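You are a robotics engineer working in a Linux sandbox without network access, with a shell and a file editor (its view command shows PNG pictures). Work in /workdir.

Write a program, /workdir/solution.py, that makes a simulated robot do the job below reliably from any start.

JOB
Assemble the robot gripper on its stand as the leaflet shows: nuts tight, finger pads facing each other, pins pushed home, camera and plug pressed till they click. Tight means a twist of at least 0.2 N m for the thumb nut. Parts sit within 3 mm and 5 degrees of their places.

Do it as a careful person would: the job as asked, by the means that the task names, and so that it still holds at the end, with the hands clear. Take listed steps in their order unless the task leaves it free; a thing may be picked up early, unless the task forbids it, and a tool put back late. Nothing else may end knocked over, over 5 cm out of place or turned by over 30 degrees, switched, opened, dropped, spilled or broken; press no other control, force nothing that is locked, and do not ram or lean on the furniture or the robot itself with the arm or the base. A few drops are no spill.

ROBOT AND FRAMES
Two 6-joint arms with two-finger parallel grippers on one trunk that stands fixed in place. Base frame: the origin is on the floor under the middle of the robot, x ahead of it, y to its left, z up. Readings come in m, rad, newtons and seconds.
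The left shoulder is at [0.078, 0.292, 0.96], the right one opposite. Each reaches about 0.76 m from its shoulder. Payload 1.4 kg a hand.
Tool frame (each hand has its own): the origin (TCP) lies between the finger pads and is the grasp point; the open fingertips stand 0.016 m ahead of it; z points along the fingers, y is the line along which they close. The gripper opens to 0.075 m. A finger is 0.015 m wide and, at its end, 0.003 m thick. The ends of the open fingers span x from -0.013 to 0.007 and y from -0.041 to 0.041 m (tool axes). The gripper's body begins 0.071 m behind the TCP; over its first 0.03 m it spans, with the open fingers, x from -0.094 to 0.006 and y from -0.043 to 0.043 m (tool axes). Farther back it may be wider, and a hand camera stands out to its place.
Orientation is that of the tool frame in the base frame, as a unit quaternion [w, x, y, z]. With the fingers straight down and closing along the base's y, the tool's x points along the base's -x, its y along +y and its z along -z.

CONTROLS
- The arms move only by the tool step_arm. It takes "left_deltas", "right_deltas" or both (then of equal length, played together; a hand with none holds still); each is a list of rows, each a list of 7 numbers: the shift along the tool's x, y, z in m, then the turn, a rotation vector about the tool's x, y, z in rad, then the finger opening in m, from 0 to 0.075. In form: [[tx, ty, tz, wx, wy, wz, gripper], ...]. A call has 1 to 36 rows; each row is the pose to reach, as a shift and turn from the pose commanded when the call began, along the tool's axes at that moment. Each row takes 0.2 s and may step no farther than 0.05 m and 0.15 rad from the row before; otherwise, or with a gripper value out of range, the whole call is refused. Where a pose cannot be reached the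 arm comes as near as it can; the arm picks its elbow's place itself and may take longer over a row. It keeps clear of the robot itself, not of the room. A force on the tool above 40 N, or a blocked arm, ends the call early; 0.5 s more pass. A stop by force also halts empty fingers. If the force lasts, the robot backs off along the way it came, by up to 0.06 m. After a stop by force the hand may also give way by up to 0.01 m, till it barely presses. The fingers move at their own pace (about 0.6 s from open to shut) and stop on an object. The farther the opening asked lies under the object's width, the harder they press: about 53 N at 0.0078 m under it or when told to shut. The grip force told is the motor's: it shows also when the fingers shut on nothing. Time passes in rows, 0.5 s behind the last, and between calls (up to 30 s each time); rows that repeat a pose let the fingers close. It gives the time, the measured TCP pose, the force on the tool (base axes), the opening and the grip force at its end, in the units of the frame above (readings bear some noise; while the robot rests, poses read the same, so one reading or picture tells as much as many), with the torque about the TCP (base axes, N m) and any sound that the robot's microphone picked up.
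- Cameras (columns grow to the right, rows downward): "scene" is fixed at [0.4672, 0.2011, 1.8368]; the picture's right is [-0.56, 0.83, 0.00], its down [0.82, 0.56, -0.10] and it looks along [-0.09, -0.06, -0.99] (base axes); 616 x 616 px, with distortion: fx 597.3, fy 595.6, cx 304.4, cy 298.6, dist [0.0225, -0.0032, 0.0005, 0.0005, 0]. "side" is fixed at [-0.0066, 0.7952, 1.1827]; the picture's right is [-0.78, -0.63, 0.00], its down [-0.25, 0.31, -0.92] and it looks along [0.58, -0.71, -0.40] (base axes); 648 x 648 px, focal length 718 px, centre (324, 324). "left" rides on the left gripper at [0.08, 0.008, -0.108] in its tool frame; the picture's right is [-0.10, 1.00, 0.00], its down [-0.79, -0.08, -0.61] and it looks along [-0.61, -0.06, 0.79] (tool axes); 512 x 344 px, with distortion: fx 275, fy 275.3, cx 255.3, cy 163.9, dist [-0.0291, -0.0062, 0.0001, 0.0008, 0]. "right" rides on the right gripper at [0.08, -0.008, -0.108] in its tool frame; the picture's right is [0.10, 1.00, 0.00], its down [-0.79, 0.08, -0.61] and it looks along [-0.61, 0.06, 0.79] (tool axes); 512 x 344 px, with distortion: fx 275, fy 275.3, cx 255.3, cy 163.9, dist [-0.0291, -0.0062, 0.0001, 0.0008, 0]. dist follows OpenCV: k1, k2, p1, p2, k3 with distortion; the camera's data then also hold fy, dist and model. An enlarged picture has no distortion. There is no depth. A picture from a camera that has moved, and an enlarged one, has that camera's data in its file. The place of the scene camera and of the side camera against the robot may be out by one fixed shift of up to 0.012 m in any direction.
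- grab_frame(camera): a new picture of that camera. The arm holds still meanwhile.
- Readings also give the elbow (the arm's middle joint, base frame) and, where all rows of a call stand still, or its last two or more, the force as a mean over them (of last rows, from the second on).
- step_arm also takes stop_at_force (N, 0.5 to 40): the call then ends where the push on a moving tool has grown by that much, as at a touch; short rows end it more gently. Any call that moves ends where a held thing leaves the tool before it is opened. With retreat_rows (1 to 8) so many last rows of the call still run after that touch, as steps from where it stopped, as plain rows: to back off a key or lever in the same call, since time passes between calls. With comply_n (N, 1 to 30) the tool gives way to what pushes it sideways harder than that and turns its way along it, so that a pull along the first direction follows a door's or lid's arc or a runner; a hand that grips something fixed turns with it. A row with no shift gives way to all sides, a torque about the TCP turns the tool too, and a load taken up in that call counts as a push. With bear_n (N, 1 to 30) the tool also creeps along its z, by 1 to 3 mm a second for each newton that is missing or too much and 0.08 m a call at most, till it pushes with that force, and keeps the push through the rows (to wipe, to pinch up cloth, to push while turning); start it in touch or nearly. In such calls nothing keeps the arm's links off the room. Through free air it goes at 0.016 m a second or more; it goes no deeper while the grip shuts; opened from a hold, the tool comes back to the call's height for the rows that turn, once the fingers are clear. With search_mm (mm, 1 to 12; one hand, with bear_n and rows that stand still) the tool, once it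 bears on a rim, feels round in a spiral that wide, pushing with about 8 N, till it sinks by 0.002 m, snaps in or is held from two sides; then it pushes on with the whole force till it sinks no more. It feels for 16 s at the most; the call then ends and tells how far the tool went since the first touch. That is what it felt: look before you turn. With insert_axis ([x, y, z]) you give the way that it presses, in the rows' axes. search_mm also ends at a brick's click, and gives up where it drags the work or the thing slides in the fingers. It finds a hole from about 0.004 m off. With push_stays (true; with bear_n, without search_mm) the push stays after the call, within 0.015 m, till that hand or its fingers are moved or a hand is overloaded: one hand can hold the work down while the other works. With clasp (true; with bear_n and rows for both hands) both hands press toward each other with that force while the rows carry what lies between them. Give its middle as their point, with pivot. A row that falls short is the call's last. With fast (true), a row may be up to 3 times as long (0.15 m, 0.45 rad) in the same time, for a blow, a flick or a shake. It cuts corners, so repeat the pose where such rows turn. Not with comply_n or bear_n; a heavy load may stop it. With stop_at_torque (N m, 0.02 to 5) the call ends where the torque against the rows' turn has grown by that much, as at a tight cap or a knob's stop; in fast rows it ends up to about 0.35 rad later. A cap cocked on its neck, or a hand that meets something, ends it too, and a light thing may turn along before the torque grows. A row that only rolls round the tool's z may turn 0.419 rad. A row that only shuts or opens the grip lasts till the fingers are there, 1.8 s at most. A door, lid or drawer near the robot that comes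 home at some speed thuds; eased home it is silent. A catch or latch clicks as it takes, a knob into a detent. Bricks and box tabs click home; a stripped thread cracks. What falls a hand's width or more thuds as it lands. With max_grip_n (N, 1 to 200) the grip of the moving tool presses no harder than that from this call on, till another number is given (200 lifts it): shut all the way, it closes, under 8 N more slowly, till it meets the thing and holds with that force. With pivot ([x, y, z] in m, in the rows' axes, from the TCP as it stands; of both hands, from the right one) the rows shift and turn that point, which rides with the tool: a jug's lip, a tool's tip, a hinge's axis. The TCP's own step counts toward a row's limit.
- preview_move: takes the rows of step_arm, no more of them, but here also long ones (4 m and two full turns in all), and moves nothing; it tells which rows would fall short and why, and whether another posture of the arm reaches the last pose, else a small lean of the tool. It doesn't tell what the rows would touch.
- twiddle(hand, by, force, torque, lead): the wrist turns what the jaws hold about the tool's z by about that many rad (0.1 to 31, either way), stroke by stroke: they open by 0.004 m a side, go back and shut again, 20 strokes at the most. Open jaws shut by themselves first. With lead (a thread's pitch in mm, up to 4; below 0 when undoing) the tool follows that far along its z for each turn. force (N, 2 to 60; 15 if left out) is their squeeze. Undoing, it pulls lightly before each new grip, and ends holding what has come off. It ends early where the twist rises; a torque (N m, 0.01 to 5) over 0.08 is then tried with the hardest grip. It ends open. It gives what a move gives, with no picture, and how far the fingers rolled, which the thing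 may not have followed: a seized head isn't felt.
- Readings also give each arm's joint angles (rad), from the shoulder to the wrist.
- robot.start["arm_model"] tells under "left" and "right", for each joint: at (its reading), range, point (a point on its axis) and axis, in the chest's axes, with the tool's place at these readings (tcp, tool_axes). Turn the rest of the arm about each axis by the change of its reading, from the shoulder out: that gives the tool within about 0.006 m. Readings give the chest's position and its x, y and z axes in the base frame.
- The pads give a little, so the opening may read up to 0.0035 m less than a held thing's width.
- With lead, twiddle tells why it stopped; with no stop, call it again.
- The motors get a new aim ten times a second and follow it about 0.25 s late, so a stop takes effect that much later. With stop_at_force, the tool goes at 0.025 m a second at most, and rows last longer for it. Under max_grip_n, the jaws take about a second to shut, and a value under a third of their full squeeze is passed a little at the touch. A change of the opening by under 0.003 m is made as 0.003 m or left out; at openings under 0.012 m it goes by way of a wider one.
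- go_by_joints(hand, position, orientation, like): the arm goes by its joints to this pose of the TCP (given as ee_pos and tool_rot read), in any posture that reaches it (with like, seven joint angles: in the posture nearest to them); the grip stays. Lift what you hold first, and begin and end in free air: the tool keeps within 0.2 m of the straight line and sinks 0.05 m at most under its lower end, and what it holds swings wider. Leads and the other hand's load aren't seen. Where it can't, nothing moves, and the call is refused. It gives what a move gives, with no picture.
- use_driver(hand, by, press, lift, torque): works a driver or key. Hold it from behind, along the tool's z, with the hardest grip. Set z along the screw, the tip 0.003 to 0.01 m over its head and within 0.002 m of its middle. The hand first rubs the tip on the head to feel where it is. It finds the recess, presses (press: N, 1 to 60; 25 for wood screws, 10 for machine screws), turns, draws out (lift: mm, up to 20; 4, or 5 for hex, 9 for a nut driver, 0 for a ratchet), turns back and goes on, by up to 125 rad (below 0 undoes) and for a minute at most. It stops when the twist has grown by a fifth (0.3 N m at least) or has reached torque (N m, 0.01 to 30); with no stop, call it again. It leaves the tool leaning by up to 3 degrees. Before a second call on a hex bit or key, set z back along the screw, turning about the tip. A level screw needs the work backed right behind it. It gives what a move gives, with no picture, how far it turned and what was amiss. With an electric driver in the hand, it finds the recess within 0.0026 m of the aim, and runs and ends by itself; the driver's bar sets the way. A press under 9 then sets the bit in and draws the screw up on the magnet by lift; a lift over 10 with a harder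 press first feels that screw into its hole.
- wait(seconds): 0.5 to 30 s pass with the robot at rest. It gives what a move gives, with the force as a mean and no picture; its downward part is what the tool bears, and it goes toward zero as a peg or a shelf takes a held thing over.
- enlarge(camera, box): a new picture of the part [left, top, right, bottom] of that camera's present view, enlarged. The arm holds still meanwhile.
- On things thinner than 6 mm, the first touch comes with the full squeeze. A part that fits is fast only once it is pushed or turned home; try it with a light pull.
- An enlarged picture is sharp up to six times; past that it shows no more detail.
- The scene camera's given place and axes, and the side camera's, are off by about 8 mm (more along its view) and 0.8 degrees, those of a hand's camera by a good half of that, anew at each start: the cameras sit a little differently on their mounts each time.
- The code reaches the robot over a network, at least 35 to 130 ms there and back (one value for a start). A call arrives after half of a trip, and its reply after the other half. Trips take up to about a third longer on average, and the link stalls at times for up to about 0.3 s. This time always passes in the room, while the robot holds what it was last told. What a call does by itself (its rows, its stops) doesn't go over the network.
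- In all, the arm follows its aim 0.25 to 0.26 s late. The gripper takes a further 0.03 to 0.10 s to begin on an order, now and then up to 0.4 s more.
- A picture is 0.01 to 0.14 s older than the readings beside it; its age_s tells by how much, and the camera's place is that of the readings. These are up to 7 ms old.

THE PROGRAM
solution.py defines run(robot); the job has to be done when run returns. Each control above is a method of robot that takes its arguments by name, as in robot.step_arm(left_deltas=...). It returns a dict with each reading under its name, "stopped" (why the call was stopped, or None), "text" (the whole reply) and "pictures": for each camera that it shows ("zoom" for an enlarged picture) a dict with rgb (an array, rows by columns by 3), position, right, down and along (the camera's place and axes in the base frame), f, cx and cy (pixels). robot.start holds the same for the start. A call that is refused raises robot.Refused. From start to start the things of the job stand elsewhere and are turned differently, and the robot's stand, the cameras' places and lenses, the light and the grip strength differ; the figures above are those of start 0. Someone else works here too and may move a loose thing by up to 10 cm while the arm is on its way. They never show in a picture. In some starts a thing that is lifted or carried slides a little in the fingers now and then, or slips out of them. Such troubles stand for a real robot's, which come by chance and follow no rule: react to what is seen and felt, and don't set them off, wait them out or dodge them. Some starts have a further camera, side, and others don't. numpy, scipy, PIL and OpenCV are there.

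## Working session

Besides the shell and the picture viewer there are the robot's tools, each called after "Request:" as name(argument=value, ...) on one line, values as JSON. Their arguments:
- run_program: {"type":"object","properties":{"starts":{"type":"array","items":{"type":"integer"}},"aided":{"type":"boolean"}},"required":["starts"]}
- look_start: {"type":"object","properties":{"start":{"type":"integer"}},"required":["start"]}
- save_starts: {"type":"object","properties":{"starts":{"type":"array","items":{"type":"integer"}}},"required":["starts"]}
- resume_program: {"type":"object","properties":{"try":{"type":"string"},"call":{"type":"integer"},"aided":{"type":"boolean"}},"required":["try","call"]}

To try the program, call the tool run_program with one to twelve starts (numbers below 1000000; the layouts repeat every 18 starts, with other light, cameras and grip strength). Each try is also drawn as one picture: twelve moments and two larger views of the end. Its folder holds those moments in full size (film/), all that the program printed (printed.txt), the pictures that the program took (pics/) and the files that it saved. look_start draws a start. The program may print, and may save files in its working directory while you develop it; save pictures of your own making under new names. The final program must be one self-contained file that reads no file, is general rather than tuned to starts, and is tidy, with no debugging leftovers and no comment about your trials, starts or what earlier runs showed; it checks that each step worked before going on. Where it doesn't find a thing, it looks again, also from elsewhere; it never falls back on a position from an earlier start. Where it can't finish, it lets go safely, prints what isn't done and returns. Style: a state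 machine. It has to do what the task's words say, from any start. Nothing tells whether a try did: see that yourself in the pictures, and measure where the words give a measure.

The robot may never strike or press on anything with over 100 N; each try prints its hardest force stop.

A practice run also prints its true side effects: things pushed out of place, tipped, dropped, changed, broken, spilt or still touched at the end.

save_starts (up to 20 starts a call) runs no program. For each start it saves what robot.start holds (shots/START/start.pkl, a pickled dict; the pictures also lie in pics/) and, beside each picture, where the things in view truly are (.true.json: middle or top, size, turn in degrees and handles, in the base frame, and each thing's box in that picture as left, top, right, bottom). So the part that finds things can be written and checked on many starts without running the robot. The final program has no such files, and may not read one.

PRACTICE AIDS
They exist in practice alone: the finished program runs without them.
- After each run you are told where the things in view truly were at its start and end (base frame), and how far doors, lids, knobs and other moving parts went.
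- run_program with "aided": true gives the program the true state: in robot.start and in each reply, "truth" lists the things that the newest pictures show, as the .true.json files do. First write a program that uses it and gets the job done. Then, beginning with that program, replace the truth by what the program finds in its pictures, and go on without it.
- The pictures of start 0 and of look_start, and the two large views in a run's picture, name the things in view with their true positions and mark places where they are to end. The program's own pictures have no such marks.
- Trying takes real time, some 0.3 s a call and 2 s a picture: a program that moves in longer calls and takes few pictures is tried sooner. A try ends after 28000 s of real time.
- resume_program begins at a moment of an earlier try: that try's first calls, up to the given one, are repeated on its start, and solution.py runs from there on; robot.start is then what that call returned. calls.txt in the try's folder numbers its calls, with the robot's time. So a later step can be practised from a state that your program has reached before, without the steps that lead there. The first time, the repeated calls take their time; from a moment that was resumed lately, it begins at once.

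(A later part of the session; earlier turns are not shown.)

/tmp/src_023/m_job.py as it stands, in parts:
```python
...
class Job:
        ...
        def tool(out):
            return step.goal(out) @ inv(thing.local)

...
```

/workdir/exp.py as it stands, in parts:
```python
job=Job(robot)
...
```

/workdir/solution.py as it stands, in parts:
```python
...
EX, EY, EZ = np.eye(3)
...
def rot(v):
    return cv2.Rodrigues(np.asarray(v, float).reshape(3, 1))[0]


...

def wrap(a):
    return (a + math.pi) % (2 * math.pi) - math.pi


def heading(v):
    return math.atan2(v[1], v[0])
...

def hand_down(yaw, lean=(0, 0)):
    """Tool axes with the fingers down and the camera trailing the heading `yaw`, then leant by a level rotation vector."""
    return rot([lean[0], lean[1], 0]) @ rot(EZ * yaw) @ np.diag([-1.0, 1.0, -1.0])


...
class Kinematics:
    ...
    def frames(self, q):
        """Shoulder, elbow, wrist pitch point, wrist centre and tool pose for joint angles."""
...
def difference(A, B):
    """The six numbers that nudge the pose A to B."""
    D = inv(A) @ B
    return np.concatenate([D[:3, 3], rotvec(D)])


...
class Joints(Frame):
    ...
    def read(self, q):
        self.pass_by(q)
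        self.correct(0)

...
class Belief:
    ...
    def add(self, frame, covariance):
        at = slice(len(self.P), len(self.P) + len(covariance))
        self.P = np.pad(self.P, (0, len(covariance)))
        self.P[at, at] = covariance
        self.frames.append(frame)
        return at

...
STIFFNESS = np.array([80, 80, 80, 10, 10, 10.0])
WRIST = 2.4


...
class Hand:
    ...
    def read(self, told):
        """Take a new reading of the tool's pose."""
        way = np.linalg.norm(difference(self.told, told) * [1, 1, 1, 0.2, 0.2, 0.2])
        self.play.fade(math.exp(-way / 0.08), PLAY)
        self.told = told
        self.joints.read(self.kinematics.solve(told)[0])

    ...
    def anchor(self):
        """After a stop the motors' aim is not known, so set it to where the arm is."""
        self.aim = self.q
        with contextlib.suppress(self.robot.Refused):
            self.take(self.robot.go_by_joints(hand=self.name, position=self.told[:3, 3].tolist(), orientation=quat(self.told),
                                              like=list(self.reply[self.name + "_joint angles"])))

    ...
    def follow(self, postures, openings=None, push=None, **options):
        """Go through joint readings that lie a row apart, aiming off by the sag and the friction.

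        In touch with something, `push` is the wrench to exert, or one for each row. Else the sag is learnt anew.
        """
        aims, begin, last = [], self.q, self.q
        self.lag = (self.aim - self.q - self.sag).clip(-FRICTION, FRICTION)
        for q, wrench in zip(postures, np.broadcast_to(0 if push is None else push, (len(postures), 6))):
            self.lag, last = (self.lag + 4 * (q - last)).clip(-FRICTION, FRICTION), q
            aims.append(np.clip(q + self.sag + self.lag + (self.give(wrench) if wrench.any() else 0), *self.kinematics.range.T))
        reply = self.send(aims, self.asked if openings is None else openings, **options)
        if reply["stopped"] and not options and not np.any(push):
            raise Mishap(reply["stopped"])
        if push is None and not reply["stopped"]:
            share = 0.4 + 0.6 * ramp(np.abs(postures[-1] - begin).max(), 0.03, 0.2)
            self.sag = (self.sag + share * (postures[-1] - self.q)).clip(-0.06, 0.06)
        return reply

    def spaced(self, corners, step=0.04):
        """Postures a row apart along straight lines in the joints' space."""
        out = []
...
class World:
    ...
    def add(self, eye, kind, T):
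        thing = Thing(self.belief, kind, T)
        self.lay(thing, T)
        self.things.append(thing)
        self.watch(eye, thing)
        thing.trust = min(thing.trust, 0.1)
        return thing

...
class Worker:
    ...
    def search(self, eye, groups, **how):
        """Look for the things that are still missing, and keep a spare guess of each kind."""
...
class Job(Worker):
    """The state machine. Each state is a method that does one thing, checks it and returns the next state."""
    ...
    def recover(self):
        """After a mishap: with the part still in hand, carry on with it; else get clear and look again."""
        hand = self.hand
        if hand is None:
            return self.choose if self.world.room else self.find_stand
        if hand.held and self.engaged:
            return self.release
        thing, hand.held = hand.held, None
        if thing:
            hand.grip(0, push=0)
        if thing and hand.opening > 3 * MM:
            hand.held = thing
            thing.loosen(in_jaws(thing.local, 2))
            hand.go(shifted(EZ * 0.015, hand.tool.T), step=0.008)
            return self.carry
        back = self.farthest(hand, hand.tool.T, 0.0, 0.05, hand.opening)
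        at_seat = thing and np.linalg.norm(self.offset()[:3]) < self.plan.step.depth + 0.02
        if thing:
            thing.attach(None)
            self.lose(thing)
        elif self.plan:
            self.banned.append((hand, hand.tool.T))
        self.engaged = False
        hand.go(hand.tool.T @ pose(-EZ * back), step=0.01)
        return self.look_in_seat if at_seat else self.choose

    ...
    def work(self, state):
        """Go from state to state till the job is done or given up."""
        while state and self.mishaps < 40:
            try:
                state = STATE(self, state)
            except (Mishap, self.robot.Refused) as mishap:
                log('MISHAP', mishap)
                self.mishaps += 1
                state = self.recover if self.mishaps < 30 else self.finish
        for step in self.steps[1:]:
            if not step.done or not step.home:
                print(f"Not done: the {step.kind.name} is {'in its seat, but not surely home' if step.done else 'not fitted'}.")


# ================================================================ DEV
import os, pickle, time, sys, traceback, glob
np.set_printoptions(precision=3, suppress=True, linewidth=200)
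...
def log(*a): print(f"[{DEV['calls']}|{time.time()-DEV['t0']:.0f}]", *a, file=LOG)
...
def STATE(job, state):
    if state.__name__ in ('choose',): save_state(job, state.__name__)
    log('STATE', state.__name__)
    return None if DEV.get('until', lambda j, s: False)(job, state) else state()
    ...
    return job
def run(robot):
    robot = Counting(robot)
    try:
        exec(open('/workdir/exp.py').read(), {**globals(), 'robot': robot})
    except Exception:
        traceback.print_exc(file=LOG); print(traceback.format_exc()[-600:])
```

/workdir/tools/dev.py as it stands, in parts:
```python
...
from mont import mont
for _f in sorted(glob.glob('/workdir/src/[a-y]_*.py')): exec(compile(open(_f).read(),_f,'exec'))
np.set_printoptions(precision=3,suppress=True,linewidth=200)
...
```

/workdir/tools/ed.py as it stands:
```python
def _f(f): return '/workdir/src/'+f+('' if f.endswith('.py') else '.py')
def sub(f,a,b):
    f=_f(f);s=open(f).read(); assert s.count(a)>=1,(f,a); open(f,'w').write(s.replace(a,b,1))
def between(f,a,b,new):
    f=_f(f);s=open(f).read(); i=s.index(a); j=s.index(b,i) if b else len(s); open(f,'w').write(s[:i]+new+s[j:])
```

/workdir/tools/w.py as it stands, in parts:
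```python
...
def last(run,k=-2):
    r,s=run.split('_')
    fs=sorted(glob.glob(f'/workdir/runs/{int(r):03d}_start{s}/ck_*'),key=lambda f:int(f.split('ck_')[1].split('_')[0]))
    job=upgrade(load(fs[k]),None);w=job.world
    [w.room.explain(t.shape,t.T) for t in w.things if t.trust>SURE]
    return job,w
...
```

```bash
cd /workdir; cat src/d_pic.py src/f_belief.py
```

```text
# ---------------------------------------------------------------- pictures

BORDER = 30


def ramp(x, low, high):
    return np.clip((x - low) / (high - low), 0, 1)


def tints(rgb):
    """How green, how warm and how light each colour value is."""
    logs = np.log(rgb + 6)
    return logs[..., 1] - (logs[..., 0] + logs[..., 2]) / 2, logs[..., 0] - logs[..., 2], rgb.mean(-1)


def colour_shares(rgb, table):
    """How much each colour value looks like each of COLOURS, given the tints of the bench top."""
    green, warm, light = tints(rgb)
    fade = light / (light + 6)
    green, warm = green - (table[0] - 0.1) * fade, warm - (table[1] + 0.06) * fade
    hue = green / warm.clip(0.1)
    top = ramp(green, 0.035, 0.06) * ramp(green, 0.4, 0.25) * ramp(light, 12, 25)
    top = top * ramp(warm - green, 0.04, -0.04) * ramp(warm, -0.45, -0.3)
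    gold = ramp(warm, 0.12, 0.35) * ramp(hue, 0.12, 0.22)
    red = ramp(warm, 0.25, 0.5) * ramp(hue, -0.12, -0.28)
    orange = ramp(warm, 0.45, 0.75) * ramp(hue, 0.24, 0.14) * ramp(hue, -0.26, -0.14)
    plain = (1 - top) * ramp(np.abs(warm), 0.5, 0.3)
    return np.stack([top, ramp(-warm, 0.35, 0.6), red, gold, np.maximum(gold, 0.6 * ramp(light, 215, 240)), orange,
                     plain * ramp(light / table[2], 0.4, 0.8), plain * ramp(light / table[2], 1.05, 0.7),
                     np.maximum(plain, 0.5 * top)])


class Picture:
    """A picture without distortion. Pixel (0, 0) is the middle of the first pixel."""

    def __init__(self, shot):
        rgb = np.ascontiguousarray(shot["rgb"])
        self.f, self.centre = float(shot["f"]), np.array([shot["cx"], shot["cy"]], float) - 0.5
        self.size = np.array(rgb.shape[1::-1])
        if any(shot.get("dist", ())):
            given = np.array([[self.f, 0, self.centre[0]], [0, shot["fy"], self.centre[1]], [0, 0, 1]])
            wanted = np.array([[self.f, 0, self.centre[0]], [0, self.f, self.centre[1]], [0, 0, 1]])
            maps = cv2.initUndistortRectifyMap(given, np.array(shot["dist"], float), None, wanted,
                                               tuple(int(n) for n in self.size), cv2.CV_32FC1)
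            rgb = cv2.remap(rgb, *maps, cv2.INTER_CUBIC, borderMode=cv2.BORDER_REPLICATE)
        U, _, V = np.linalg.svd(np.array([shot["right"], shot["down"], shot["along"]]).T)
        self.told = pose(shot["position"], U @ V)
        self.raw = rgb
        self.rgb = cv2.GaussianBlur(rgb.astype(np.float32), (0, 0), 0.6)
        self.table = [0.11, -0.03, 155.0]
        self._maps = {}

    def read_table(self, spots):
        """Take the bench top's tints from pixels of which most show it; tells whether there were enough."""
        spots = spots[self.inside(spots, 2)]
        if len(spots) < 60:
            return False
        green, warm, light = tints(self.sample(spots[:, None], cv2.blur(self.rgb, (5, 5)))[:, 0])
        likely = (light > 50) & (green > 0.02) & (green < 0.3) & (np.abs(warm) < 0.45)
        if likely.sum() < max(50, 0.3 * len(spots)):
            return False
        likely &= green > np.percentile(green[likely], 70) - 0.04
        self.table = [float(np.median(tint[likely])) for tint in (green, warm, light)]
        return True

    def pixels(self, X):
        """Where points given in the camera's frame show."""
        return X[..., :2] / np.maximum(X[..., 2:], 1e-3) * self.f + self.centre

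    def ray(self, uv):
        uv = (np.asarray(uv, float) - self.centre) / self.f
        return np.concatenate([uv, np.ones_like(uv[..., :1])], -1)

    def inside(self, uv, margin=0):
        return ((uv >= margin) & (uv <= self.size - 1 - margin)).all(-1)

    def sample(self, uv, image=None):
        flat = uv.reshape(len(uv), -1, 2).astype(np.float32)
        image = self.rgb if image is None else image
        out = cv2.remap(image, flat, None, cv2.INTER_LINEAR, borderMode=cv2.BORDER_REPLICATE)
        return out.reshape(uv.shape[:-1] + image.shape[2:])

    def maps(self, shrink):
        """At 1 / shrink of the size, with a border: a map for each colour, then for edges in six directions."""
        if shrink not in self._maps:
            small = cv2.resize(self.rgb, None, fx=1 / shrink, fy=1 / shrink, interpolation=cv2.INTER_AREA)
            logs = np.log(small + 15)
            light = logs.mean(2, keepdims=True)
            both = np.concatenate([light, 1.5 * (logs - light)], 2)
            gx, gy = cv2.Sobel(both, cv2.CV_32F, 1, 0) / 4, cv2.Sobel(both, cv2.CV_32F, 0, 1) / 4
            xx, xy, yy = (gx * gx).sum(2), (gx * gy).sum(2), (gy * gy).sum(2)
            strength = (xx + yy) / (xx + yy + 0.15 ** 2) / (xx + yy + 1e-9)
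            edges = [cv2.GaussianBlur(strength * ((xx - yy) * math.cos(2 * a) + 2 * xy * math.sin(2 * a)), (0, 0), 0.7)
                     for a in np.arange(6) * math.pi / 6]
            maps = np.concatenate([colour_shares(small, self.table), edges]).astype(np.float32)
            self._maps[shrink] = np.pad(maps, ((0, 0), (BORDER, BORDER), (BORDER, BORDER)))
        return self._maps[shrink]


class Sight:
    """One shape as one picture should show it, for its pose M in the camera's frame."""

    def __init__(self, picture, shape, M, blockers=(), spacing=3.0):
        self.picture, self.shape = picture, shape
        self.eye = inv(M)[:3, 3]
        self.blockers = moved(blockers, inv(M))
        self.scale = picture.f / max(apply(M, shape.rows[::20, :3].mean(0))[2], 0.05)
        skip = max(int(spacing / (shape.step * MM * self.scale)), 1)
        X, tangent, across, kind, colour, weight = visible_edges(shape, self.eye, self.blockers, skip)
        C = apply(M, X)
        keep = (C[:, 2] > 0.02) & picture.inside(picture.pixels(C), 3)
        self.framed = keep.mean() if len(keep) else 0.0
        self.X, self.kind, self.colour, self.weight = X[keep], kind[keep], colour[keep], weight[keep]
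        self.tangent, self.across = tangent[keep], across[keep]
        self.length = skip * shape.step * MM
        self.found = None

    def project(self, M):
        """Pixels of the edge samples, and the edges' outward normals in the picture."""
        C = apply(M, self.X)
        uv = self.picture.pixels(C)
        along = self.picture.pixels(C + 1e-4 * self.tangent @ M[:3, :3].T) - uv
        out = self.picture.pixels(C + 1e-4 * self.across @ M[:3, :3].T) - uv
        n = along[:, ::-1] * [1, -1]
        n *= np.sign((n * out).sum(1, keepdims=True)) / (np.linalg.norm(n, axis=1, keepdims=True) + 1e-12)
        return uv, n

    def paint(self, M):
        """Pixels on the faces that show, and the colours that they should have."""
        faces = self.shape.faces
        view = self.eye - faces[:, :3]
        faces = faces[(faces[:, 3:6] * view).sum(1) > 0.2 * np.linalg.norm(view, axis=1)]
        faces = faces[::max(len(faces) // 150, 1)]
        faces = faces[~hidden(faces[:, :3] + faces[:, 3:6] * 0.4 * MM, self.eye, self.shape.solids + self.blockers)]
        spots = self.picture.pixels(apply(M, faces[:, :3]))
        shown = self.picture.inside(spots)
        return spots[shown], faces[shown, 6].astype(int)

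    def likeness(self, M):
        """How well the colours fit, each colour that shows counting about alike."""
        spots, tint = self.paint(M)
        if not len(spots):
            return 0.0
        share = colour_shares(self.picture.sample(spots[:, None])[:, 0], self.picture.table)[tint, np.arange(len(tint))]
        weight = 1 / np.sqrt(np.bincount(tint)[tint] + 4) * np.where(tint == METAL, 0.5, 1)
        return float(share @ weight / weight.sum())

    def motion(self, M):
        """For each sample: how its two pixel numbers change with a small shift and turn of the shape."""
        C = apply(M, self.X)
        rows = np.concatenate([np.broadcast_to(np.eye(2), (len(C), 2, 2)), -C[:, :2, None] / C[:, 2:, None]], 2)
        push = rows * self.picture.f / C[:, 2:, None] @ M[:3, :3]
        return np.concatenate([push, np.cross(self.X[:, None], push)], 2)

    def probes(self, M, shrink):
        """Places, map numbers and weights whose weighted sum of map values tells how well the shape fits."""
        uv, n = self.project(M)
        way = np.round(np.arctan2(n[:, 1], n[:, 0]) / (math.pi / 6)).astype(int) % 6
        spots, tint = self.paint(M)
        rim = (self.kind == OUTLINE) & (self.colour != METAL)
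        return (np.vstack([uv, spots, uv[rim] + n[rim] * 2.0 * shrink]),
                np.concatenate([way + len(COLOURS), tint, self.colour[rim]]),
                np.concatenate([1.5 * self.weight / max(self.weight.sum(), 1), np.full(len(spots), 0.6 / max(len(spots), 1)),
                                np.full(rim.sum(), -0.4 / max(len(uv), 1))]))

    def look(self, M, reach):
        """Look for picture edges up to `reach` pixels to both sides of each sample."""
        uv, n = self.project(M)
        if not len(uv):
            self.found = uv, n, np.zeros((0, 1)), np.zeros((0, 1))
            return
        steps = np.arange(-int(reach) - 4, int(reach) + 5)
        line = uv[:, None] + steps[:, None] * n[:, None]
        side = n[:, None, ::-1] * [1, -1]
        profile = sum(self.picture.sample(line + k * side) for k in (-1.5, 0, 1.5)) / 3
        change = profile[:, 2:] - profile[:, :-2]
        mean = cv2.blur(profile, (9, 1))[:, 1:-1] + 15
        tone = mean / np.linalg.norm(mean, axis=2, keepdims=True)
        lighter = (change * tone).sum(2)
        tinted = (change * change).sum(2) - lighter ** 2
        power = np.sqrt(lighter ** 2 + 4 * tinted.clip(0)) / np.linalg.norm(mean, axis=2)
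        before, here, after = power[:, 2:-4], power[:, 3:-3], power[:, 4:-2]
        offset = steps[4:-4] + 0.5 * (before - after) / np.minimum(before - 2 * here + after, -1e-6)
        merit = here ** 2 / (here ** 2 + 0.07 ** 2) * (1 + 0.5 * here.clip(0, 0.6)) / 1.3
        shares = colour_shares(profile, self.picture.table)
        share = shares[self.colour, np.arange(len(uv))]
        inner, outer = share[:, 2:-6], share[:, 6:-2]
        outline, mark = (self.kind == OUTLINE)[:, None], (self.kind == MARK)[:, None]
        leaves_table = (shares[TABLE, :, 7:-1] - shares[TABLE, :, 1:-7]).clip(0) * outline * ramp(here, 0.015, 0.04)
        merit = (merit + 0.75 * (1 - merit) * leaves_table) * ((here > before) & (here >= after))
        vivid = ((self.colour > TABLE) & (self.colour < WHITE))[:, None]
        plain = ((self.colour == WHITE) | (self.colour == BLACK))[:, None]
        merit = merit * np.where(outline & vivid, (0.15 + 0.85 * inner) * (1 - 0.6 * outer), 1)
        merit = merit * np.where(outline & plain, (0.4 + 0.6 * inner) * (1 - 0.4 * outer), 1)
        merit = merit * np.where(mark & (lighter[:, 3:-3] < 0), 0.3, 1) * self.picture.inside(line[:, 4:-4], 2)
        best = np.argsort(-merit, 1)[:, :4]
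        self.found = uv, n, np.take_along_axis(offset, best, 1).clip(-99, 99), np.take_along_axis(merit, best, 1)

    def misses(self, M, width):
        """For each sample: how far the likeliest picture edge lies from it (pixels), and its weight."""
        uv, n, offset, merit = self.found
        miss = offset - ((self.picture.pixels(apply(M, self.X)) - uv) * n).sum(1, keepdims=True)
        weight = merit / (1 + (miss / width) ** 2) ** 2
        pick = weight.argmax(1)[:, None]
        return np.take_along_axis(miss, pick, 1)[:, 0], np.take_along_axis(weight, pick, 1)[:, 0]

    def support(self, M, width):
        """The share of the edges that the picture bears out."""
        return float(self.misses(M, width)[1] @ self.weight / max(self.weight.sum(), 1)) if len(self.X) else 0.0

    def equations(self, M, width):
        """Normal equations for a small shift and turn of the shape in its own frame."""
        if len(self.X) < 4:
            return np.zeros((6, 6)), np.zeros(6)
        miss, weight = self.misses(M, width)
        J = (self.found[1][:, :, None] * self.motion(M)).sum(1)
        noise = (0.15 * MM * self.scale) ** 2 + 0.3 ** 2 + (0.25 * width) ** 2
        weight = weight * self.weight / noise * min(self.length / (6 * MM), 1)
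        return (J * weight[:, None]).T @ J, J.T @ (weight * miss)


def nudge(T, d):
    """The pose T shifted and turned by the six numbers d in its own frame."""
    return T @ pose(d[:3], rot(d[3:6]))


def adjoint(T):
    """Carries a small motion given in the frame T over to T's parent frame."""
    R, (x, y, z) = T[:3, :3], T[:3, 3]
    A = np.zeros((6, 6))
    A[:3, :3] = A[3:, 3:] = R
    A[:3, 3:] = np.array([[0, -z, y], [z, 0, -x], [-y, x, 0]]) @ R
    return A


def shift_scores(picture, probes, reach, shrink):
    """The score of a set of probes for each shift of the picture within `reach` steps of `shrink` pixels."""
    maps = picture.maps(shrink)
    uv, layer, weight = probes
    at = np.round((uv + 0.5) / shrink - 0.5).astype(int) + BORDER - reach
    good = (at >= 0).all(1) & (at[:, 0] < maps.shape[2] - 2 * reach) & (at[:, 1] < maps.shape[1] - 2 * reach)
    windows = np.lib.stride_tricks.sliding_window_view(maps, (2 * reach + 1,) * 2, (1, 2))
    return np.tensordot(weight[good].astype(np.float32), windows[layer[good], at[good, 1], at[good, 0]], 1)


# ---------------------------------------------------------------- what is believed to be where

def spread(shift, turn):
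    """A covariance from deviations in mm and degrees, one number or three each."""
    return np.diag(np.concatenate([np.ones(3) * shift * MM, np.ones(3) * turn * DEG]) ** 2)


def difference(A, B):
    """The six numbers that nudge the pose A to B."""
    D = inv(A) @ B
    return np.concatenate([D[:3, 3], rotvec(D)])


def apart(A, B):
    """How far two poses differ, a turn counting as the way that it makes at 50 mm."""
    return np.linalg.norm(difference(A, B) * [1, 1, 1, 0.05, 0.05, 0.05])


class Frame:
    """A pose in a parent frame whose error is a part of the belief."""

    def __init__(self, belief, parent, local, covariance):
        self.belief, self.parent, self.local = belief, parent, local
        self.at = belief.add(self, covariance)

    def correct(self, d):
        self.local = nudge(self.local, d)

    def slope(self):
        return np.eye(6)

    @property
    def T(self):
        return self.parent.T @ self.local if self.parent else self.local

    def jacobian(self):
        """How this frame moves in itself with each error of the belief."""
        J = adjoint(inv(self.local)) @ self.parent.jacobian() if self.parent else np.zeros((6, len(self.belief.P)))
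        J[:, self.at] += self.slope()
        return J

    def seen_from(self, other):
        """The pose in another frame (None: the room), and its Jacobian."""
        if other is None:
            return self.T, self.jacobian()
        M = inv(other.T) @ self.T
        return M, self.jacobian() - adjoint(inv(M)) @ other.jacobian()

    def doubt(self, other=None):
        J = self.seen_from(other)[1]
        return J @ self.belief.P @ J.T

    def attach(self, parent):
        """Ride with another parent from now on."""
        self.local, J = self.seen_from(parent)
        self.parent = parent
        P = self.belief.P
        P[self.at] = J @ P
        P[:, self.at] = P @ J.T

    def reset(self, parent, local, covariance):
        self.parent, self.local = parent, local
        self.belief.P[self.at] = self.belief.P[:, self.at] = 0
        self.loosen(covariance)

    def loosen(self, covariance):
        self.belief.P[self.at, self.at] += covariance

    def shift_by(self, D):
        """Move by D in its own frame, taking the doubt along."""
        A, P = adjoint(inv(D)), self.belief.P
        self.local = self.local @ D
        P[self.at] = A @ P[self.at]
        P[:, self.at] = P[:, self.at] @ A.T

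    def fade(self, share, covariance):
        """Keep only a share of what was learnt about an error that comes and goes."""
        self.local = between(pose(), self.local, share)
        self.belief.P[self.at] *= share
        self.belief.P[:, self.at] *= share
        self.loosen((1 - share ** 2) * covariance)


class Joints(Frame):
    """The tool as the joints really put it: their readings err by offsets, scales, sag and backlash."""

    DEVIATION = np.concatenate([np.array([0.5, 1.8, 1.8, 3, 3, 3]) * DEG, [0.015] * 6, [0.05, 0.05, 0.05, 0.15, 0.001]])
    USUAL = np.array([0, 0.8, 1.2, 1.0, math.pi / 2, 0])

    def __init__(self, belief, parent, kinematics):
        super().__init__(belief, parent, pose(), np.diag(self.DEVIATION ** 2))
        self.kinematics = kinematics
        self.errors = np.zeros(len(self.DEVIATION))
        self.errors[-1] = 0.002
        self.q, self.lag, self._slope = None, 0.0, None

    def terms(self, q, lag):
        _, elbow, pitch, wrist, T = self.kinematics.frames(q)
        out = unit((pitch - self.kinematics.foot) * [1, 1, 0])
        elbow, pitch, hand = (np.array([elbow, pitch, (wrist + T[:3, 3]) / 2]) - self.kinematics.foot) @ out
        A = np.zeros((6, len(self.errors)))
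        A[:, :6], A[:, 6:12] = np.eye(6), np.diag(q - self.USUAL)
        A[1, 12], A[1, 13], A[2, 14], A[3, 15] = pitch - 0.4, elbow - 0.15, pitch - elbow - 0.22, hand - pitch
        A[0, 16] = -lag
        return A

    def lag_at(self, q):
        """Which side of its backlash the first joint is on after going straight to q."""
        return float(np.clip(self.lag + (q[0] - self.q[0]) / 0.003, -1, 1)) if self.q is not None else 0.0

    def pass_by(self, q):
        self.lag, self.q = self.lag_at(q), q

    def read(self, q):
        self.pass_by(q)
        self.correct(0)

    def correct(self, d):
        self.errors = self.errors + d
        self.local = self.kinematics.frames(self.q + self.terms(self.q, self.lag) @ self.errors)[-1]
        self._slope = None

    def slope(self):
        if self._slope is None:
            A = self.terms(self.q, self.lag)
            self._slope = self.kinematics.jacobian(self.q + A @ self.errors) @ A
        return self._slope


class Belief:
    """One Kalman filter over the errors of the cameras, the arms and the things."""

    def __init__(self):
        self.P = np.zeros((0, 0))
        self.frames = []

    def add(self, frame, covariance):
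        at = slice(len(self.P), len(self.P) + len(covariance))
        self.P = np.pad(self.P, (0, len(covariance)))
        self.P[at, at] = covariance
        self.frames.append(frame)
        return at

    def learn(self, frame, viewer, M, H, g):
        """Take in a fit of `frame` as seen from `viewer`: the normal equations H, g at the pose M."""
        total = np.zeros(len(self.P))
        for _ in range(3):
            now, J = frame.seen_from(viewer)
            gain = self.P @ J.T @ np.linalg.inv(np.eye(6) + H @ J @ self.P @ J.T)
            step = gain @ (g - H @ (difference(M, now) - J @ total)) - total
            total += step
            for other in self.frames:
                other.correct(step[other.at])
            if np.abs(step).max() < 0.002:
                break
        self.P -= gain @ H @ J @ self.P
        self.P = (self.P + self.P.T) / 2
```

```bash
cd /workdir; cat src/g_fit.py; grep -n "log(" src/[a-y]_*.py | wc -l; cat exp.py; sed -n 36,52p src/k_plan.py
```

```text
# ---------------------------------------------------------------- fitting a shape to a picture

def coarseness(radius, reach=0):
    """How far to shrink a picture to look for a thing of this radius within this reach (pixels)."""
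    need = max(radius / 20, reach / BORDER)
    return next((shrink for shrink in (1, 2, 3, 4, 6, 8, 12) if shrink >= need), 16)


def slide(picture, shape, M, S, blockers, shrink):
    """The best score that sliding the shape over the picture finds, given the covariance S of M, and its pose."""
    sight = Sight(picture, shape, M, blockers, 1.5 * shrink)
    if len(sight.X) < 8:
        return 0.0, M
    A = sight.motion(M).mean(0)
    C = A @ S @ A.T + np.eye(2) * shrink ** 2 / 4
    reach = int(min(3 * math.sqrt(np.linalg.eigvalsh(C)[1]) / shrink + 1, BORDER))
    shifts = np.stack(np.meshgrid(*[np.arange(-reach, reach + 1) * shrink] * 2), -1)
    scores = shift_scores(picture, sight.probes(M, shrink), reach, shrink)
    scores = scores - 0.025 * (shifts @ np.linalg.inv(C) * shifts).sum(-1)
    best = np.unravel_index(scores.argmax(), scores.shape)
    return float(scores[best]), nudge(M, S @ A.T @ np.linalg.solve(C, shifts[best]))


class Fit:
    """A shape fitted to a picture, from its expected pose M in the camera's frame and the covariance S of that.

    `support` is the share of its edges that were found, `likeness` tells how well its colours fit, `shown` is the
    length of the edges that should show (m) and `surprise` the squared distance from M in deviations.
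    """

    def __init__(self, picture, shape, M, S, blockers=(), begin=None):
        self.picture, self.M = picture, M if begin is None else begin
        self.support = self.likeness = self.surprise = self.merit = 0.0
        self.H, self.g = np.zeros((6, 6)), np.zeros(6)
        S = S + spread(0.02, 0.02)
        sight = self.sight = Sight(picture, shape, self.M, blockers)
        self.shown = len(sight.X) * sight.length
        if len(sight.X) < 10:
            self.shown = 0.0
            return
        radius = np.linalg.norm(np.ptp(sight.X, axis=0)) / 2
        finest = max(1.2, 0.3 * MM * sight.scale)
        width = 2.0 * coarseness(radius * sight.scale)
        if begin is None:
            B = sight.motion(M)
            wobble = math.sqrt(((B @ S) * B).sum() / len(B))
            if wobble > 2 * finest:
                self.M = self._rough(shape, S, blockers, B, coarseness(radius * sight.scale, 2 * wobble))
            width = min(width, 1.5 * wobble)
        prior = np.linalg.inv(S)
        while True:
            width = max(width, finest)
            sight = self.sight = Sight(picture, shape, self.M, blockers)
            sight.look(self.M, 2.5 * width)
            for _ in range(3):
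                H, g = sight.equations(self.M, width)
                self.M = nudge(self.M, np.linalg.solve(H + prior, g - prior @ difference(M, self.M)))
            if width == finest:
                break
            width /= 2
        if len(sight.X) < 10:
            self.shown = 0.0
            return
        H, g = sight.equations(self.M, width)
        self.H, self.g = self._tempered(H, g, radius)
        self.support, self.likeness = sight.support(self.M, 1.3 * width), sight.likeness(self.M)
        self.shown = len(sight.X) * sight.length
        self.surprise = float(difference(M, self.M) @ np.linalg.solve(S + self.bias, difference(M, self.M)))
        self.merit = self.support * (0.4 + 0.6 * self.likeness)

    def place_only(self):
        """Normal equations that tell no more than where in the picture the shape is."""
        A = self.sight.motion(self.M).mean(0)
        blur = 1.5 + 0.02 * np.linalg.norm(np.ptp(self.sight.X, axis=0)) * self.sight.scale
        return A.T @ A / blur ** 2, np.zeros(6)

    def _rough(self, shape, S, blockers, B, shrink):
        """Slide the shape over the picture, for several values of its most doubtful other motion."""
        A = B.mean(0)
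        rest = S - S @ A.T @ np.linalg.solve(A @ S @ A.T + np.eye(2), A @ S)
        sizes, ways = np.linalg.eig(rest @ np.einsum("nij,nik->jk", B, B) / len(B))
        way, size = ways[:, sizes.real.argmax()].real, math.sqrt(max(sizes.real.max(), 1e-9))
        way = way * size / math.sqrt(((B @ way) ** 2).sum() / len(B))
        count = min(int(size / shrink + 0.3), 5)
        tries = []
        for k in np.linspace(-2, 2, 2 * count + 1) if count else [0]:
            score, M = slide(self.picture, shape, nudge(self.M, k * way), S, blockers, shrink)
            tries.append((score - 0.025 * k * k, M))
        return max(tries, key=lambda entry: entry[0])[1]

    def _tempered(self, H, g, radius):
        """Edges are never seen quite where they are, however many samples agree."""
        blur = 0.06 * MM + 0.15 / self.sight.scale
        middle = self.sight.X.mean(0)
        view = middle - self.sight.eye
        bias = np.zeros((6, 6))
        bias[:3, :3] = np.eye(3) * blur ** 2 + np.outer(view, view) * ((blur / radius) ** 2 + 0.001 ** 2)
        bias[3:, 3:] = np.eye(3) * ((1.5 * blur / radius) ** 2 + 0.001 ** 2)
        A = adjoint(pose(middle))
        self.bias = A @ bias @ A.T
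        soften = np.linalg.inv(np.eye(6) + H @ self.bias)
        return soften @ H, soften @ g


def at_rest(kind, T, shift, turn, rise=0.2, tilt=0.3):
    """The covariance of a pose T that is doubtful along the bench (mm, degrees) and far less so out of it."""
    A = adjoint(inv(T) @ pose(apply(T, kind.middle)))
    return A @ spread([shift, shift, rise], [tilt, tilt, turn]) @ A.T


def laid_flat(kind, T):
    """The pose at rest on the bench that is nearest to T."""
    up = max(kind.rests + kind.rare_rests, key=lambda axis: axis @ T[2, :3])
    turn = T[:3, :3] @ kind.resting(up, 0, (0, 0))[:3, :3].T
    return kind.resting(up, heading(turn[:, 0]), apply(T, kind.middle))


def hunt(picture, camera, kind, spot, reach, blockers, thorough=False, rise=0.0, lean=False):
    """The best fit of a resting thing of this kind within about `reach` mm of a spot; `camera` is the camera's pose.

    A thorough hunt also tries the rarer ways to rest; with `lean` the thing may lean on something.
    """
    blockers = in_the_way(blockers, apply(inv(camera), spot), kind.radius + reach * MM)
    camera = pose(-EZ * rise) @ camera
    shrink = coarseness(kind.radius * picture.f / np.linalg.norm(camera[:3, 3] - [*spot[:2], BENCH]) * 1.2)
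    tries = []
    for up in kind.rests + kind.rare_rests * thorough:
        upright = abs(up[2]) == 1
        count = 1 if upright and kind.spin == 0 else 30 // (kind.spin if upright else 1)
        for yaw in np.arange(count) * 12 * DEG:
            T = kind.resting(up, yaw, spot)
            score, M = slide(picture, kind.shape, inv(camera) @ T, at_rest(kind, T, reach / 2, 0.1), blockers, shrink)
            tries.append((score, laid_flat(kind, camera @ M)))
    tries.sort(key=lambda entry: -entry[0])

    def fit(T, *doubt):
        return Fit(picture, kind.shape, inv(camera) @ T, at_rest(kind, T, 6, 12, *doubt), blockers, inv(camera) @ T)

    tried = []
    for score, T in tries:
        if len(tried) < 4 + 2 * thorough and score > 0.7 * tries[0][0] > 0:
            tried += [T] * all(angle(inv(T) @ other) > 20 * DEG for other in tried)
    fits = sorted((fit(T, 0.8, 0.5) for T in tried), key=lambda entry: -entry.merit)
    if lean and fits and fits[0].merit < 0.6:
        for T in [camera @ flat.M for flat in fits[:3]]:
            for tilt in (0 * EX, EX, -EX, EY, -EY):
                leaning = fit(turned(tilt * 14 * DEG, apply(T, kind.middle)) @ T, 5, 8)
                foot = apply(camera @ leaning.M, kind.shape.cloud)[:, 2].min()
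                fits += [leaning] * bool(leaning.merit > fits[0].merit + 0.1 and foot > BENCH - 3 * MM)
    return max(fits, key=lambda entry: entry.merit, default=None)


def on_plane(picture, camera, uv, height):
    """Where the rays of some pixels meet a level plane; those that don't are sent far away."""
    rays = picture.ray(uv) @ camera[:3, :3].T
    return camera[:3, 3] + rays * (height - camera[2, 3]) / np.minimum(rays[..., 2:], -0.05)


def likely_spots(picture, camera, kind, region, rise):
    """Spots where something of this kind's size and colour stands out, best first; `region` tells where to look."""
    scale = picture.f / max((camera[2, 3] - BENCH) / max(-camera[2, 2], 0.5), 0.05)
    size = np.sort(kind.size)[1] * scale * (0.3 if kind.radius > 0.05 else 0.25)
    maps = picture.maps(1)[:, BORDER:-BORDER, BORDER:-BORDER]
    height = apply(kind.resting(kind.rests[0], 0, (0, 0)), kind.middle)[2] + rise
    spots = on_plane(picture, camera, np.stack(np.meshgrid(*map(np.arange, picture.size)), -1), height)
    hue = {WHITE: 0.3, METAL: 0.3, BLACK: 1.5}.get(kind.colour, 2.5)
    mixed = ((1 - maps[TABLE] + hue * maps[kind.colour]) / (1 + hue) * region(spots)).astype(np.float32)
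    response = cv2.GaussianBlur(mixed, (0, 0), size) - cv2.GaussianBlur(mixed, (0, 0), 2.5 * size)
    response *= cv2.GaussianBlur(maps[TABLE], (0, 0), 0.03 * scale) > 0.12
    peaks = (response == cv2.dilate(response, np.ones((2 * int(2 * size) + 3,) * 2))) & (response > 0.03)
    return spots[peaks][np.argsort(-response[peaks])]
21
job=Job(robot)
DEV['until']=lambda j,s: j.mishaps>8 or DEV['calls']>2200 or time.time()-DEV['t0']>5000
job.work(job.find_stand)
save_state(job,'end')
        return legs[key]

    def ways_out(q):
        fold = np.array([q[0], *folded(0)[1:5], q[5]])
        lifted, room = hand.kinematics.solve(np.array([pose(EZ * h) for h in (0.04, 0.1)]) @ hand.kinematics.frames(q)[-1])
        ways = [[]] + [[q + s * (fold - q)] for s in (0.25, 0.5, 1)]
        return ways + [[lifted[0]] + way for way in ways[:3]] * bool(room[0] > 0.02) + [[lifted[1]]] * bool(room[1] > 0.02)

    legs, best = {}, (np.inf, None)
    paths = [[hand.q, *out, *back[::-1], goal] for out in ways_out(hand.q) for back in ways_out(goal)]
    tips = [hand.kinematics.frames(np.array(path))[-1][:, :3, 3] for path in paths]
    lengths = [np.linalg.norm(np.diff(tip, axis=0), axis=1).sum() for tip in tips]
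    for k in np.argsort(lengths):
        cost = 0.0
        for a, b in zip(paths[k], paths[k][1:]):
            cost += leg(a, b) if max(cost, lengths[k]) < best[0] else np.inf
        best = min(best, (cost, paths[k]), key=lambda entry: entry[0])
```

```bash
cd /workdir; export OMP_NUM_THREADS=1; cp -r src src_040; python3 - <<'E'
exec(open('/workdir/tools/ed.py').read())
sub('h_hand','''            self.sag = (self.sag + share * (postures[-1] - self.q)).clip(-0.06, 0.06)
''','''            self.sag = (self.sag + share * (postures[-1] - self.q)).clip(-0.06, 0.06)
            if np.linalg.norm(difference(self.told, self.kinematics.frames(self.aim)[-1]) / ASTRAY) > 1:
                self.sag = self.sag.clip(-0.01, 0.01)
                self.anchor()
''')
sub('h_hand','''WRIST = 2.4
''','''ASTRAY = np.array([0.025, 0.025, 0.025, 0.06, 0.06, 0.12])
WRIST = 2.4
''')
sub('h_hand','''"""After a stop the motors' aim is not known, so set it to where the arm is."""''','''"""After a stop, or once the arm has gone astray, the motors' aim is not known: set it to where the arm is."""''')
sub('m_job','''            self.banned.append((hand, hand.tool.T))
''','''            self.banned.append((hand, self.plan.thing.T @ self.plan.skew @ self.plan.grasp))
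''')
sub('m_job','''            except (Mishap, self.robot.Refused) as mishap:
                log('MISHAP', mishap)
''','''            except Exception as mishap:
                log('MISHAP', mishap, '' if isinstance(mishap, (Mishap, self.robot.Refused)) else traceback.format_exc())
                print(f"Mishap in {state.__name__}: {mishap}")
''')
sub('a_geo','''def wrap(a):
    return (a + math.pi) % (2 * math.pi) - math.pi


''','')
sub('a_geo','''def hand_down(yaw, lean=(0, 0)):
    """Tool axes with the fingers down and the camera trailing the heading `yaw`, then leant by a level rotation vector."""
    return rot([lean[0], lean[1], 0]) @ rot(EZ * yaw) @ np.diag([-1.0, 1.0, -1.0])''','''def hand_down(yaw):
    """Tool axes with the fingers down and the camera trailing the heading `yaw`."""
    return rot(EZ * yaw) @ np.diag([-1.0, 1.0, -1.0])''')
E
cat > tools/final.py <<'E'
import glob,re,ast,collections
src=''.join(open(f).read() for f in sorted(glob.glob('/workdir/src/[a-y]_*.py')))
src=''.join(l for l in src.splitlines(True) if not l.lstrip().startswith('log(') and not l.rstrip().endswith('#dev'))
src=src.replace('STATE(self, state)','state()')
src=open('/workdir/src/head.txt').read()+src+'\n\ndef run(robot):\n    job = Job(robot)\n    job.work(job.find_stand)\n'
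open('/workdir/solution.py','w').write(src)
tree=ast.parse(src)
words=collections.Counter(re.findall(r'\w+',src))
names=set()
for n in ast.walk(tree):
    if isinstance(n,(ast.FunctionDef,ast.ClassDef)): names.add(n.name)
    if isinstance(n,ast.Name) and isinstance(n.ctx,ast.Store): names.add(n.id)
    if isinstance(n,ast.Attribute) and isinstance(n.ctx,ast.Store): names.add(n.attr)
    if isinstance(n,ast.arg): names.add(n.arg)
print('used once:',sorted(n for n in names if words[n]==1))
print('dev words:',[w for w in ('log','DEV','traceback','STATE','pickle','open') if re.search(r'(?<![.\w])'+w+r'[\(\[.]',src)])
print(len(src.splitlines()),'lines; longest',max(map(len,src.splitlines())),'over 125:',sum(len(l)>125 for l in src.splitlines()))
E
cat > src/head.txt <<'E'
"""Assemble the robot gripper on its stand, in the leaflet's order.

The parts are found by fitting their shapes to the pictures. One Kalman filter keeps track of them together with the
errors of the arms and cameras. A planner picks the hand and the grasp for each part, and sets the part down on the
way where no one grasp suits both its place on the bench and its seat. `Job`, at the end, is the state machine:

    find_stand -> survey -> choose -> take -> carry -> bring -> enter -> press or screw -> release -> check -> choose

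Its other states search for parts, set them down, regrip them and recover from mishaps; `finish` is the last.
"""
E
python3 tools/final.py; python3 -m pyflakes solution.py 2>&1 | head; grep -n "\.raw\b" solution.py
```

```text
used once: ['raw', 'run']
dev words: []
2784 lines; longest 134 over 125: 14
python3.13: No module named pyflakes
394:        self.raw = rgb
```

```bash
cd /workdir; awk 'length>124 {print FILENAME":"FNR": "$0}' src/[a-y]_*.py | grep -v "log("; python3 - <<'E'
import ast
src=open('/workdir/solution.py').read();tree=ast.parse(src)
for fn in ast.walk(tree):
    if isinstance(fn,ast.FunctionDef):
        st={n.id for n in ast.walk(fn) if isinstance(n,ast.Name) and isinstance(n.ctx,ast.Store)}|{a.arg for a in fn.args.args}
        ld={n.id for n in ast.walk(fn) if isinstance(n,ast.Name) and isinstance(n.ctx,ast.Load)}
        u=st-ld-{'_','self'}
        if u: print(fn.name,u)
E
```

```text
src/c_model.py:67:                 self._edges(T, P - n * fillet + EZ * sign * (c - fillet), np.cross(EZ, n), EZ * sign, n, fillet, colour, weights)
src/c_model.py:155:     """The edge samples that show from `eye`, all in the shape's frame: point, tangent, outward way, kind, colour, weight."""
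src/d_pic.py:165:                 np.concatenate([1.5 * self.weight / max(self.weight.sum(), 1), np.full(len(spots), 0.6 / max(len(spots), 1)),
src/e_parts.py:116:                [(EY, 44, (x, 0, 5), abs(x) / 15 - 2.6) for x in (-47, -40, 40, 47)] + [(EX, 52, (0, y, 5), 0.5) for y in (-38, -45)])
src/h_hand.py:197:             self.take(self.robot.go_by_joints(hand=self.name, position=self.told[:3, 3].tolist(), orientation=quat(self.told),
src/h_hand.py:223:             aims.append(np.clip(q + self.sag + self.lag + (self.give(wrench) if wrench.any() else 0), *self.kinematics.range.T))
src/i_room.py:126:         """How far points are from the shelf, the wall, the leaflets and the unseen rest of the bench; and from the piles."""
src/j_world.py:197:                          for local in starts), key=lambda entry: entry.merit * entry.shown * (1 - 10 * apart(entry.M, fit.M)))
src/j_world.py:247:                 if fit and fit.merit > 0.33 and fit.shown > 1.2 * kind.radius and (not rise or self.borne(kind, camera @ fit.M)):
src/k_plan.py:59:     R = np.array([hand_down(yaw * DEG) @ rot(EY * tilt * DEG) for yaw in range(-180, 180, 15) for tilt in range(-30, 25, 10)])
src/k_plan.py:97:         self.back = np.array([(TIP + 14) * MM - X[np.abs(X[:, 0]) < 0.03, 2].min(initial=0.01) for X in clouds]).clip(0, 0.06)
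src/k_plan.py:111:                     G = pose(np.array(middle) * MM, np.stack([np.cross(y, z), y, z], 1)) @ pose((EZ * (depth - TIP) - EX) * MM)
src/k_plan.py:143:         self.grasps = Grasps(thing.kind, ways_to_hold(thing.kind) + ([(inv(thing.local), holder.opening + MM, 0)] if holder else []))
src/k_plan.py:151:             skews = np.array([0] if thing.kind.spin == 0 and abs(thing.T[2, 2]) > 0.9 else [0, 8, -8, 16, -16, 28, -28, 40, -40])
src/k_plan.py:179:                 base = (extra + grasps.cost[ids] / 2 + 0.6 * ramp(top, 3 * MM, 0) ** 2 + (8 if place.turns else 0.8) * (1 - down[ids])
src/k_plan.py:267:         pinched = self.world.clearance(apply(tool, GRIPPER.jaws(width - MM))[None], 0.0, self.thing, ghosts=self.ghosts)[0][0] < 0
src/m_job.py:706:                 print(f"Not done: the {step.kind.name} is {'in its seat, but not surely home' if step.done else 'not fitted'}.")
travel {'cost'}
press {'thing'}
release {'thing'}
```

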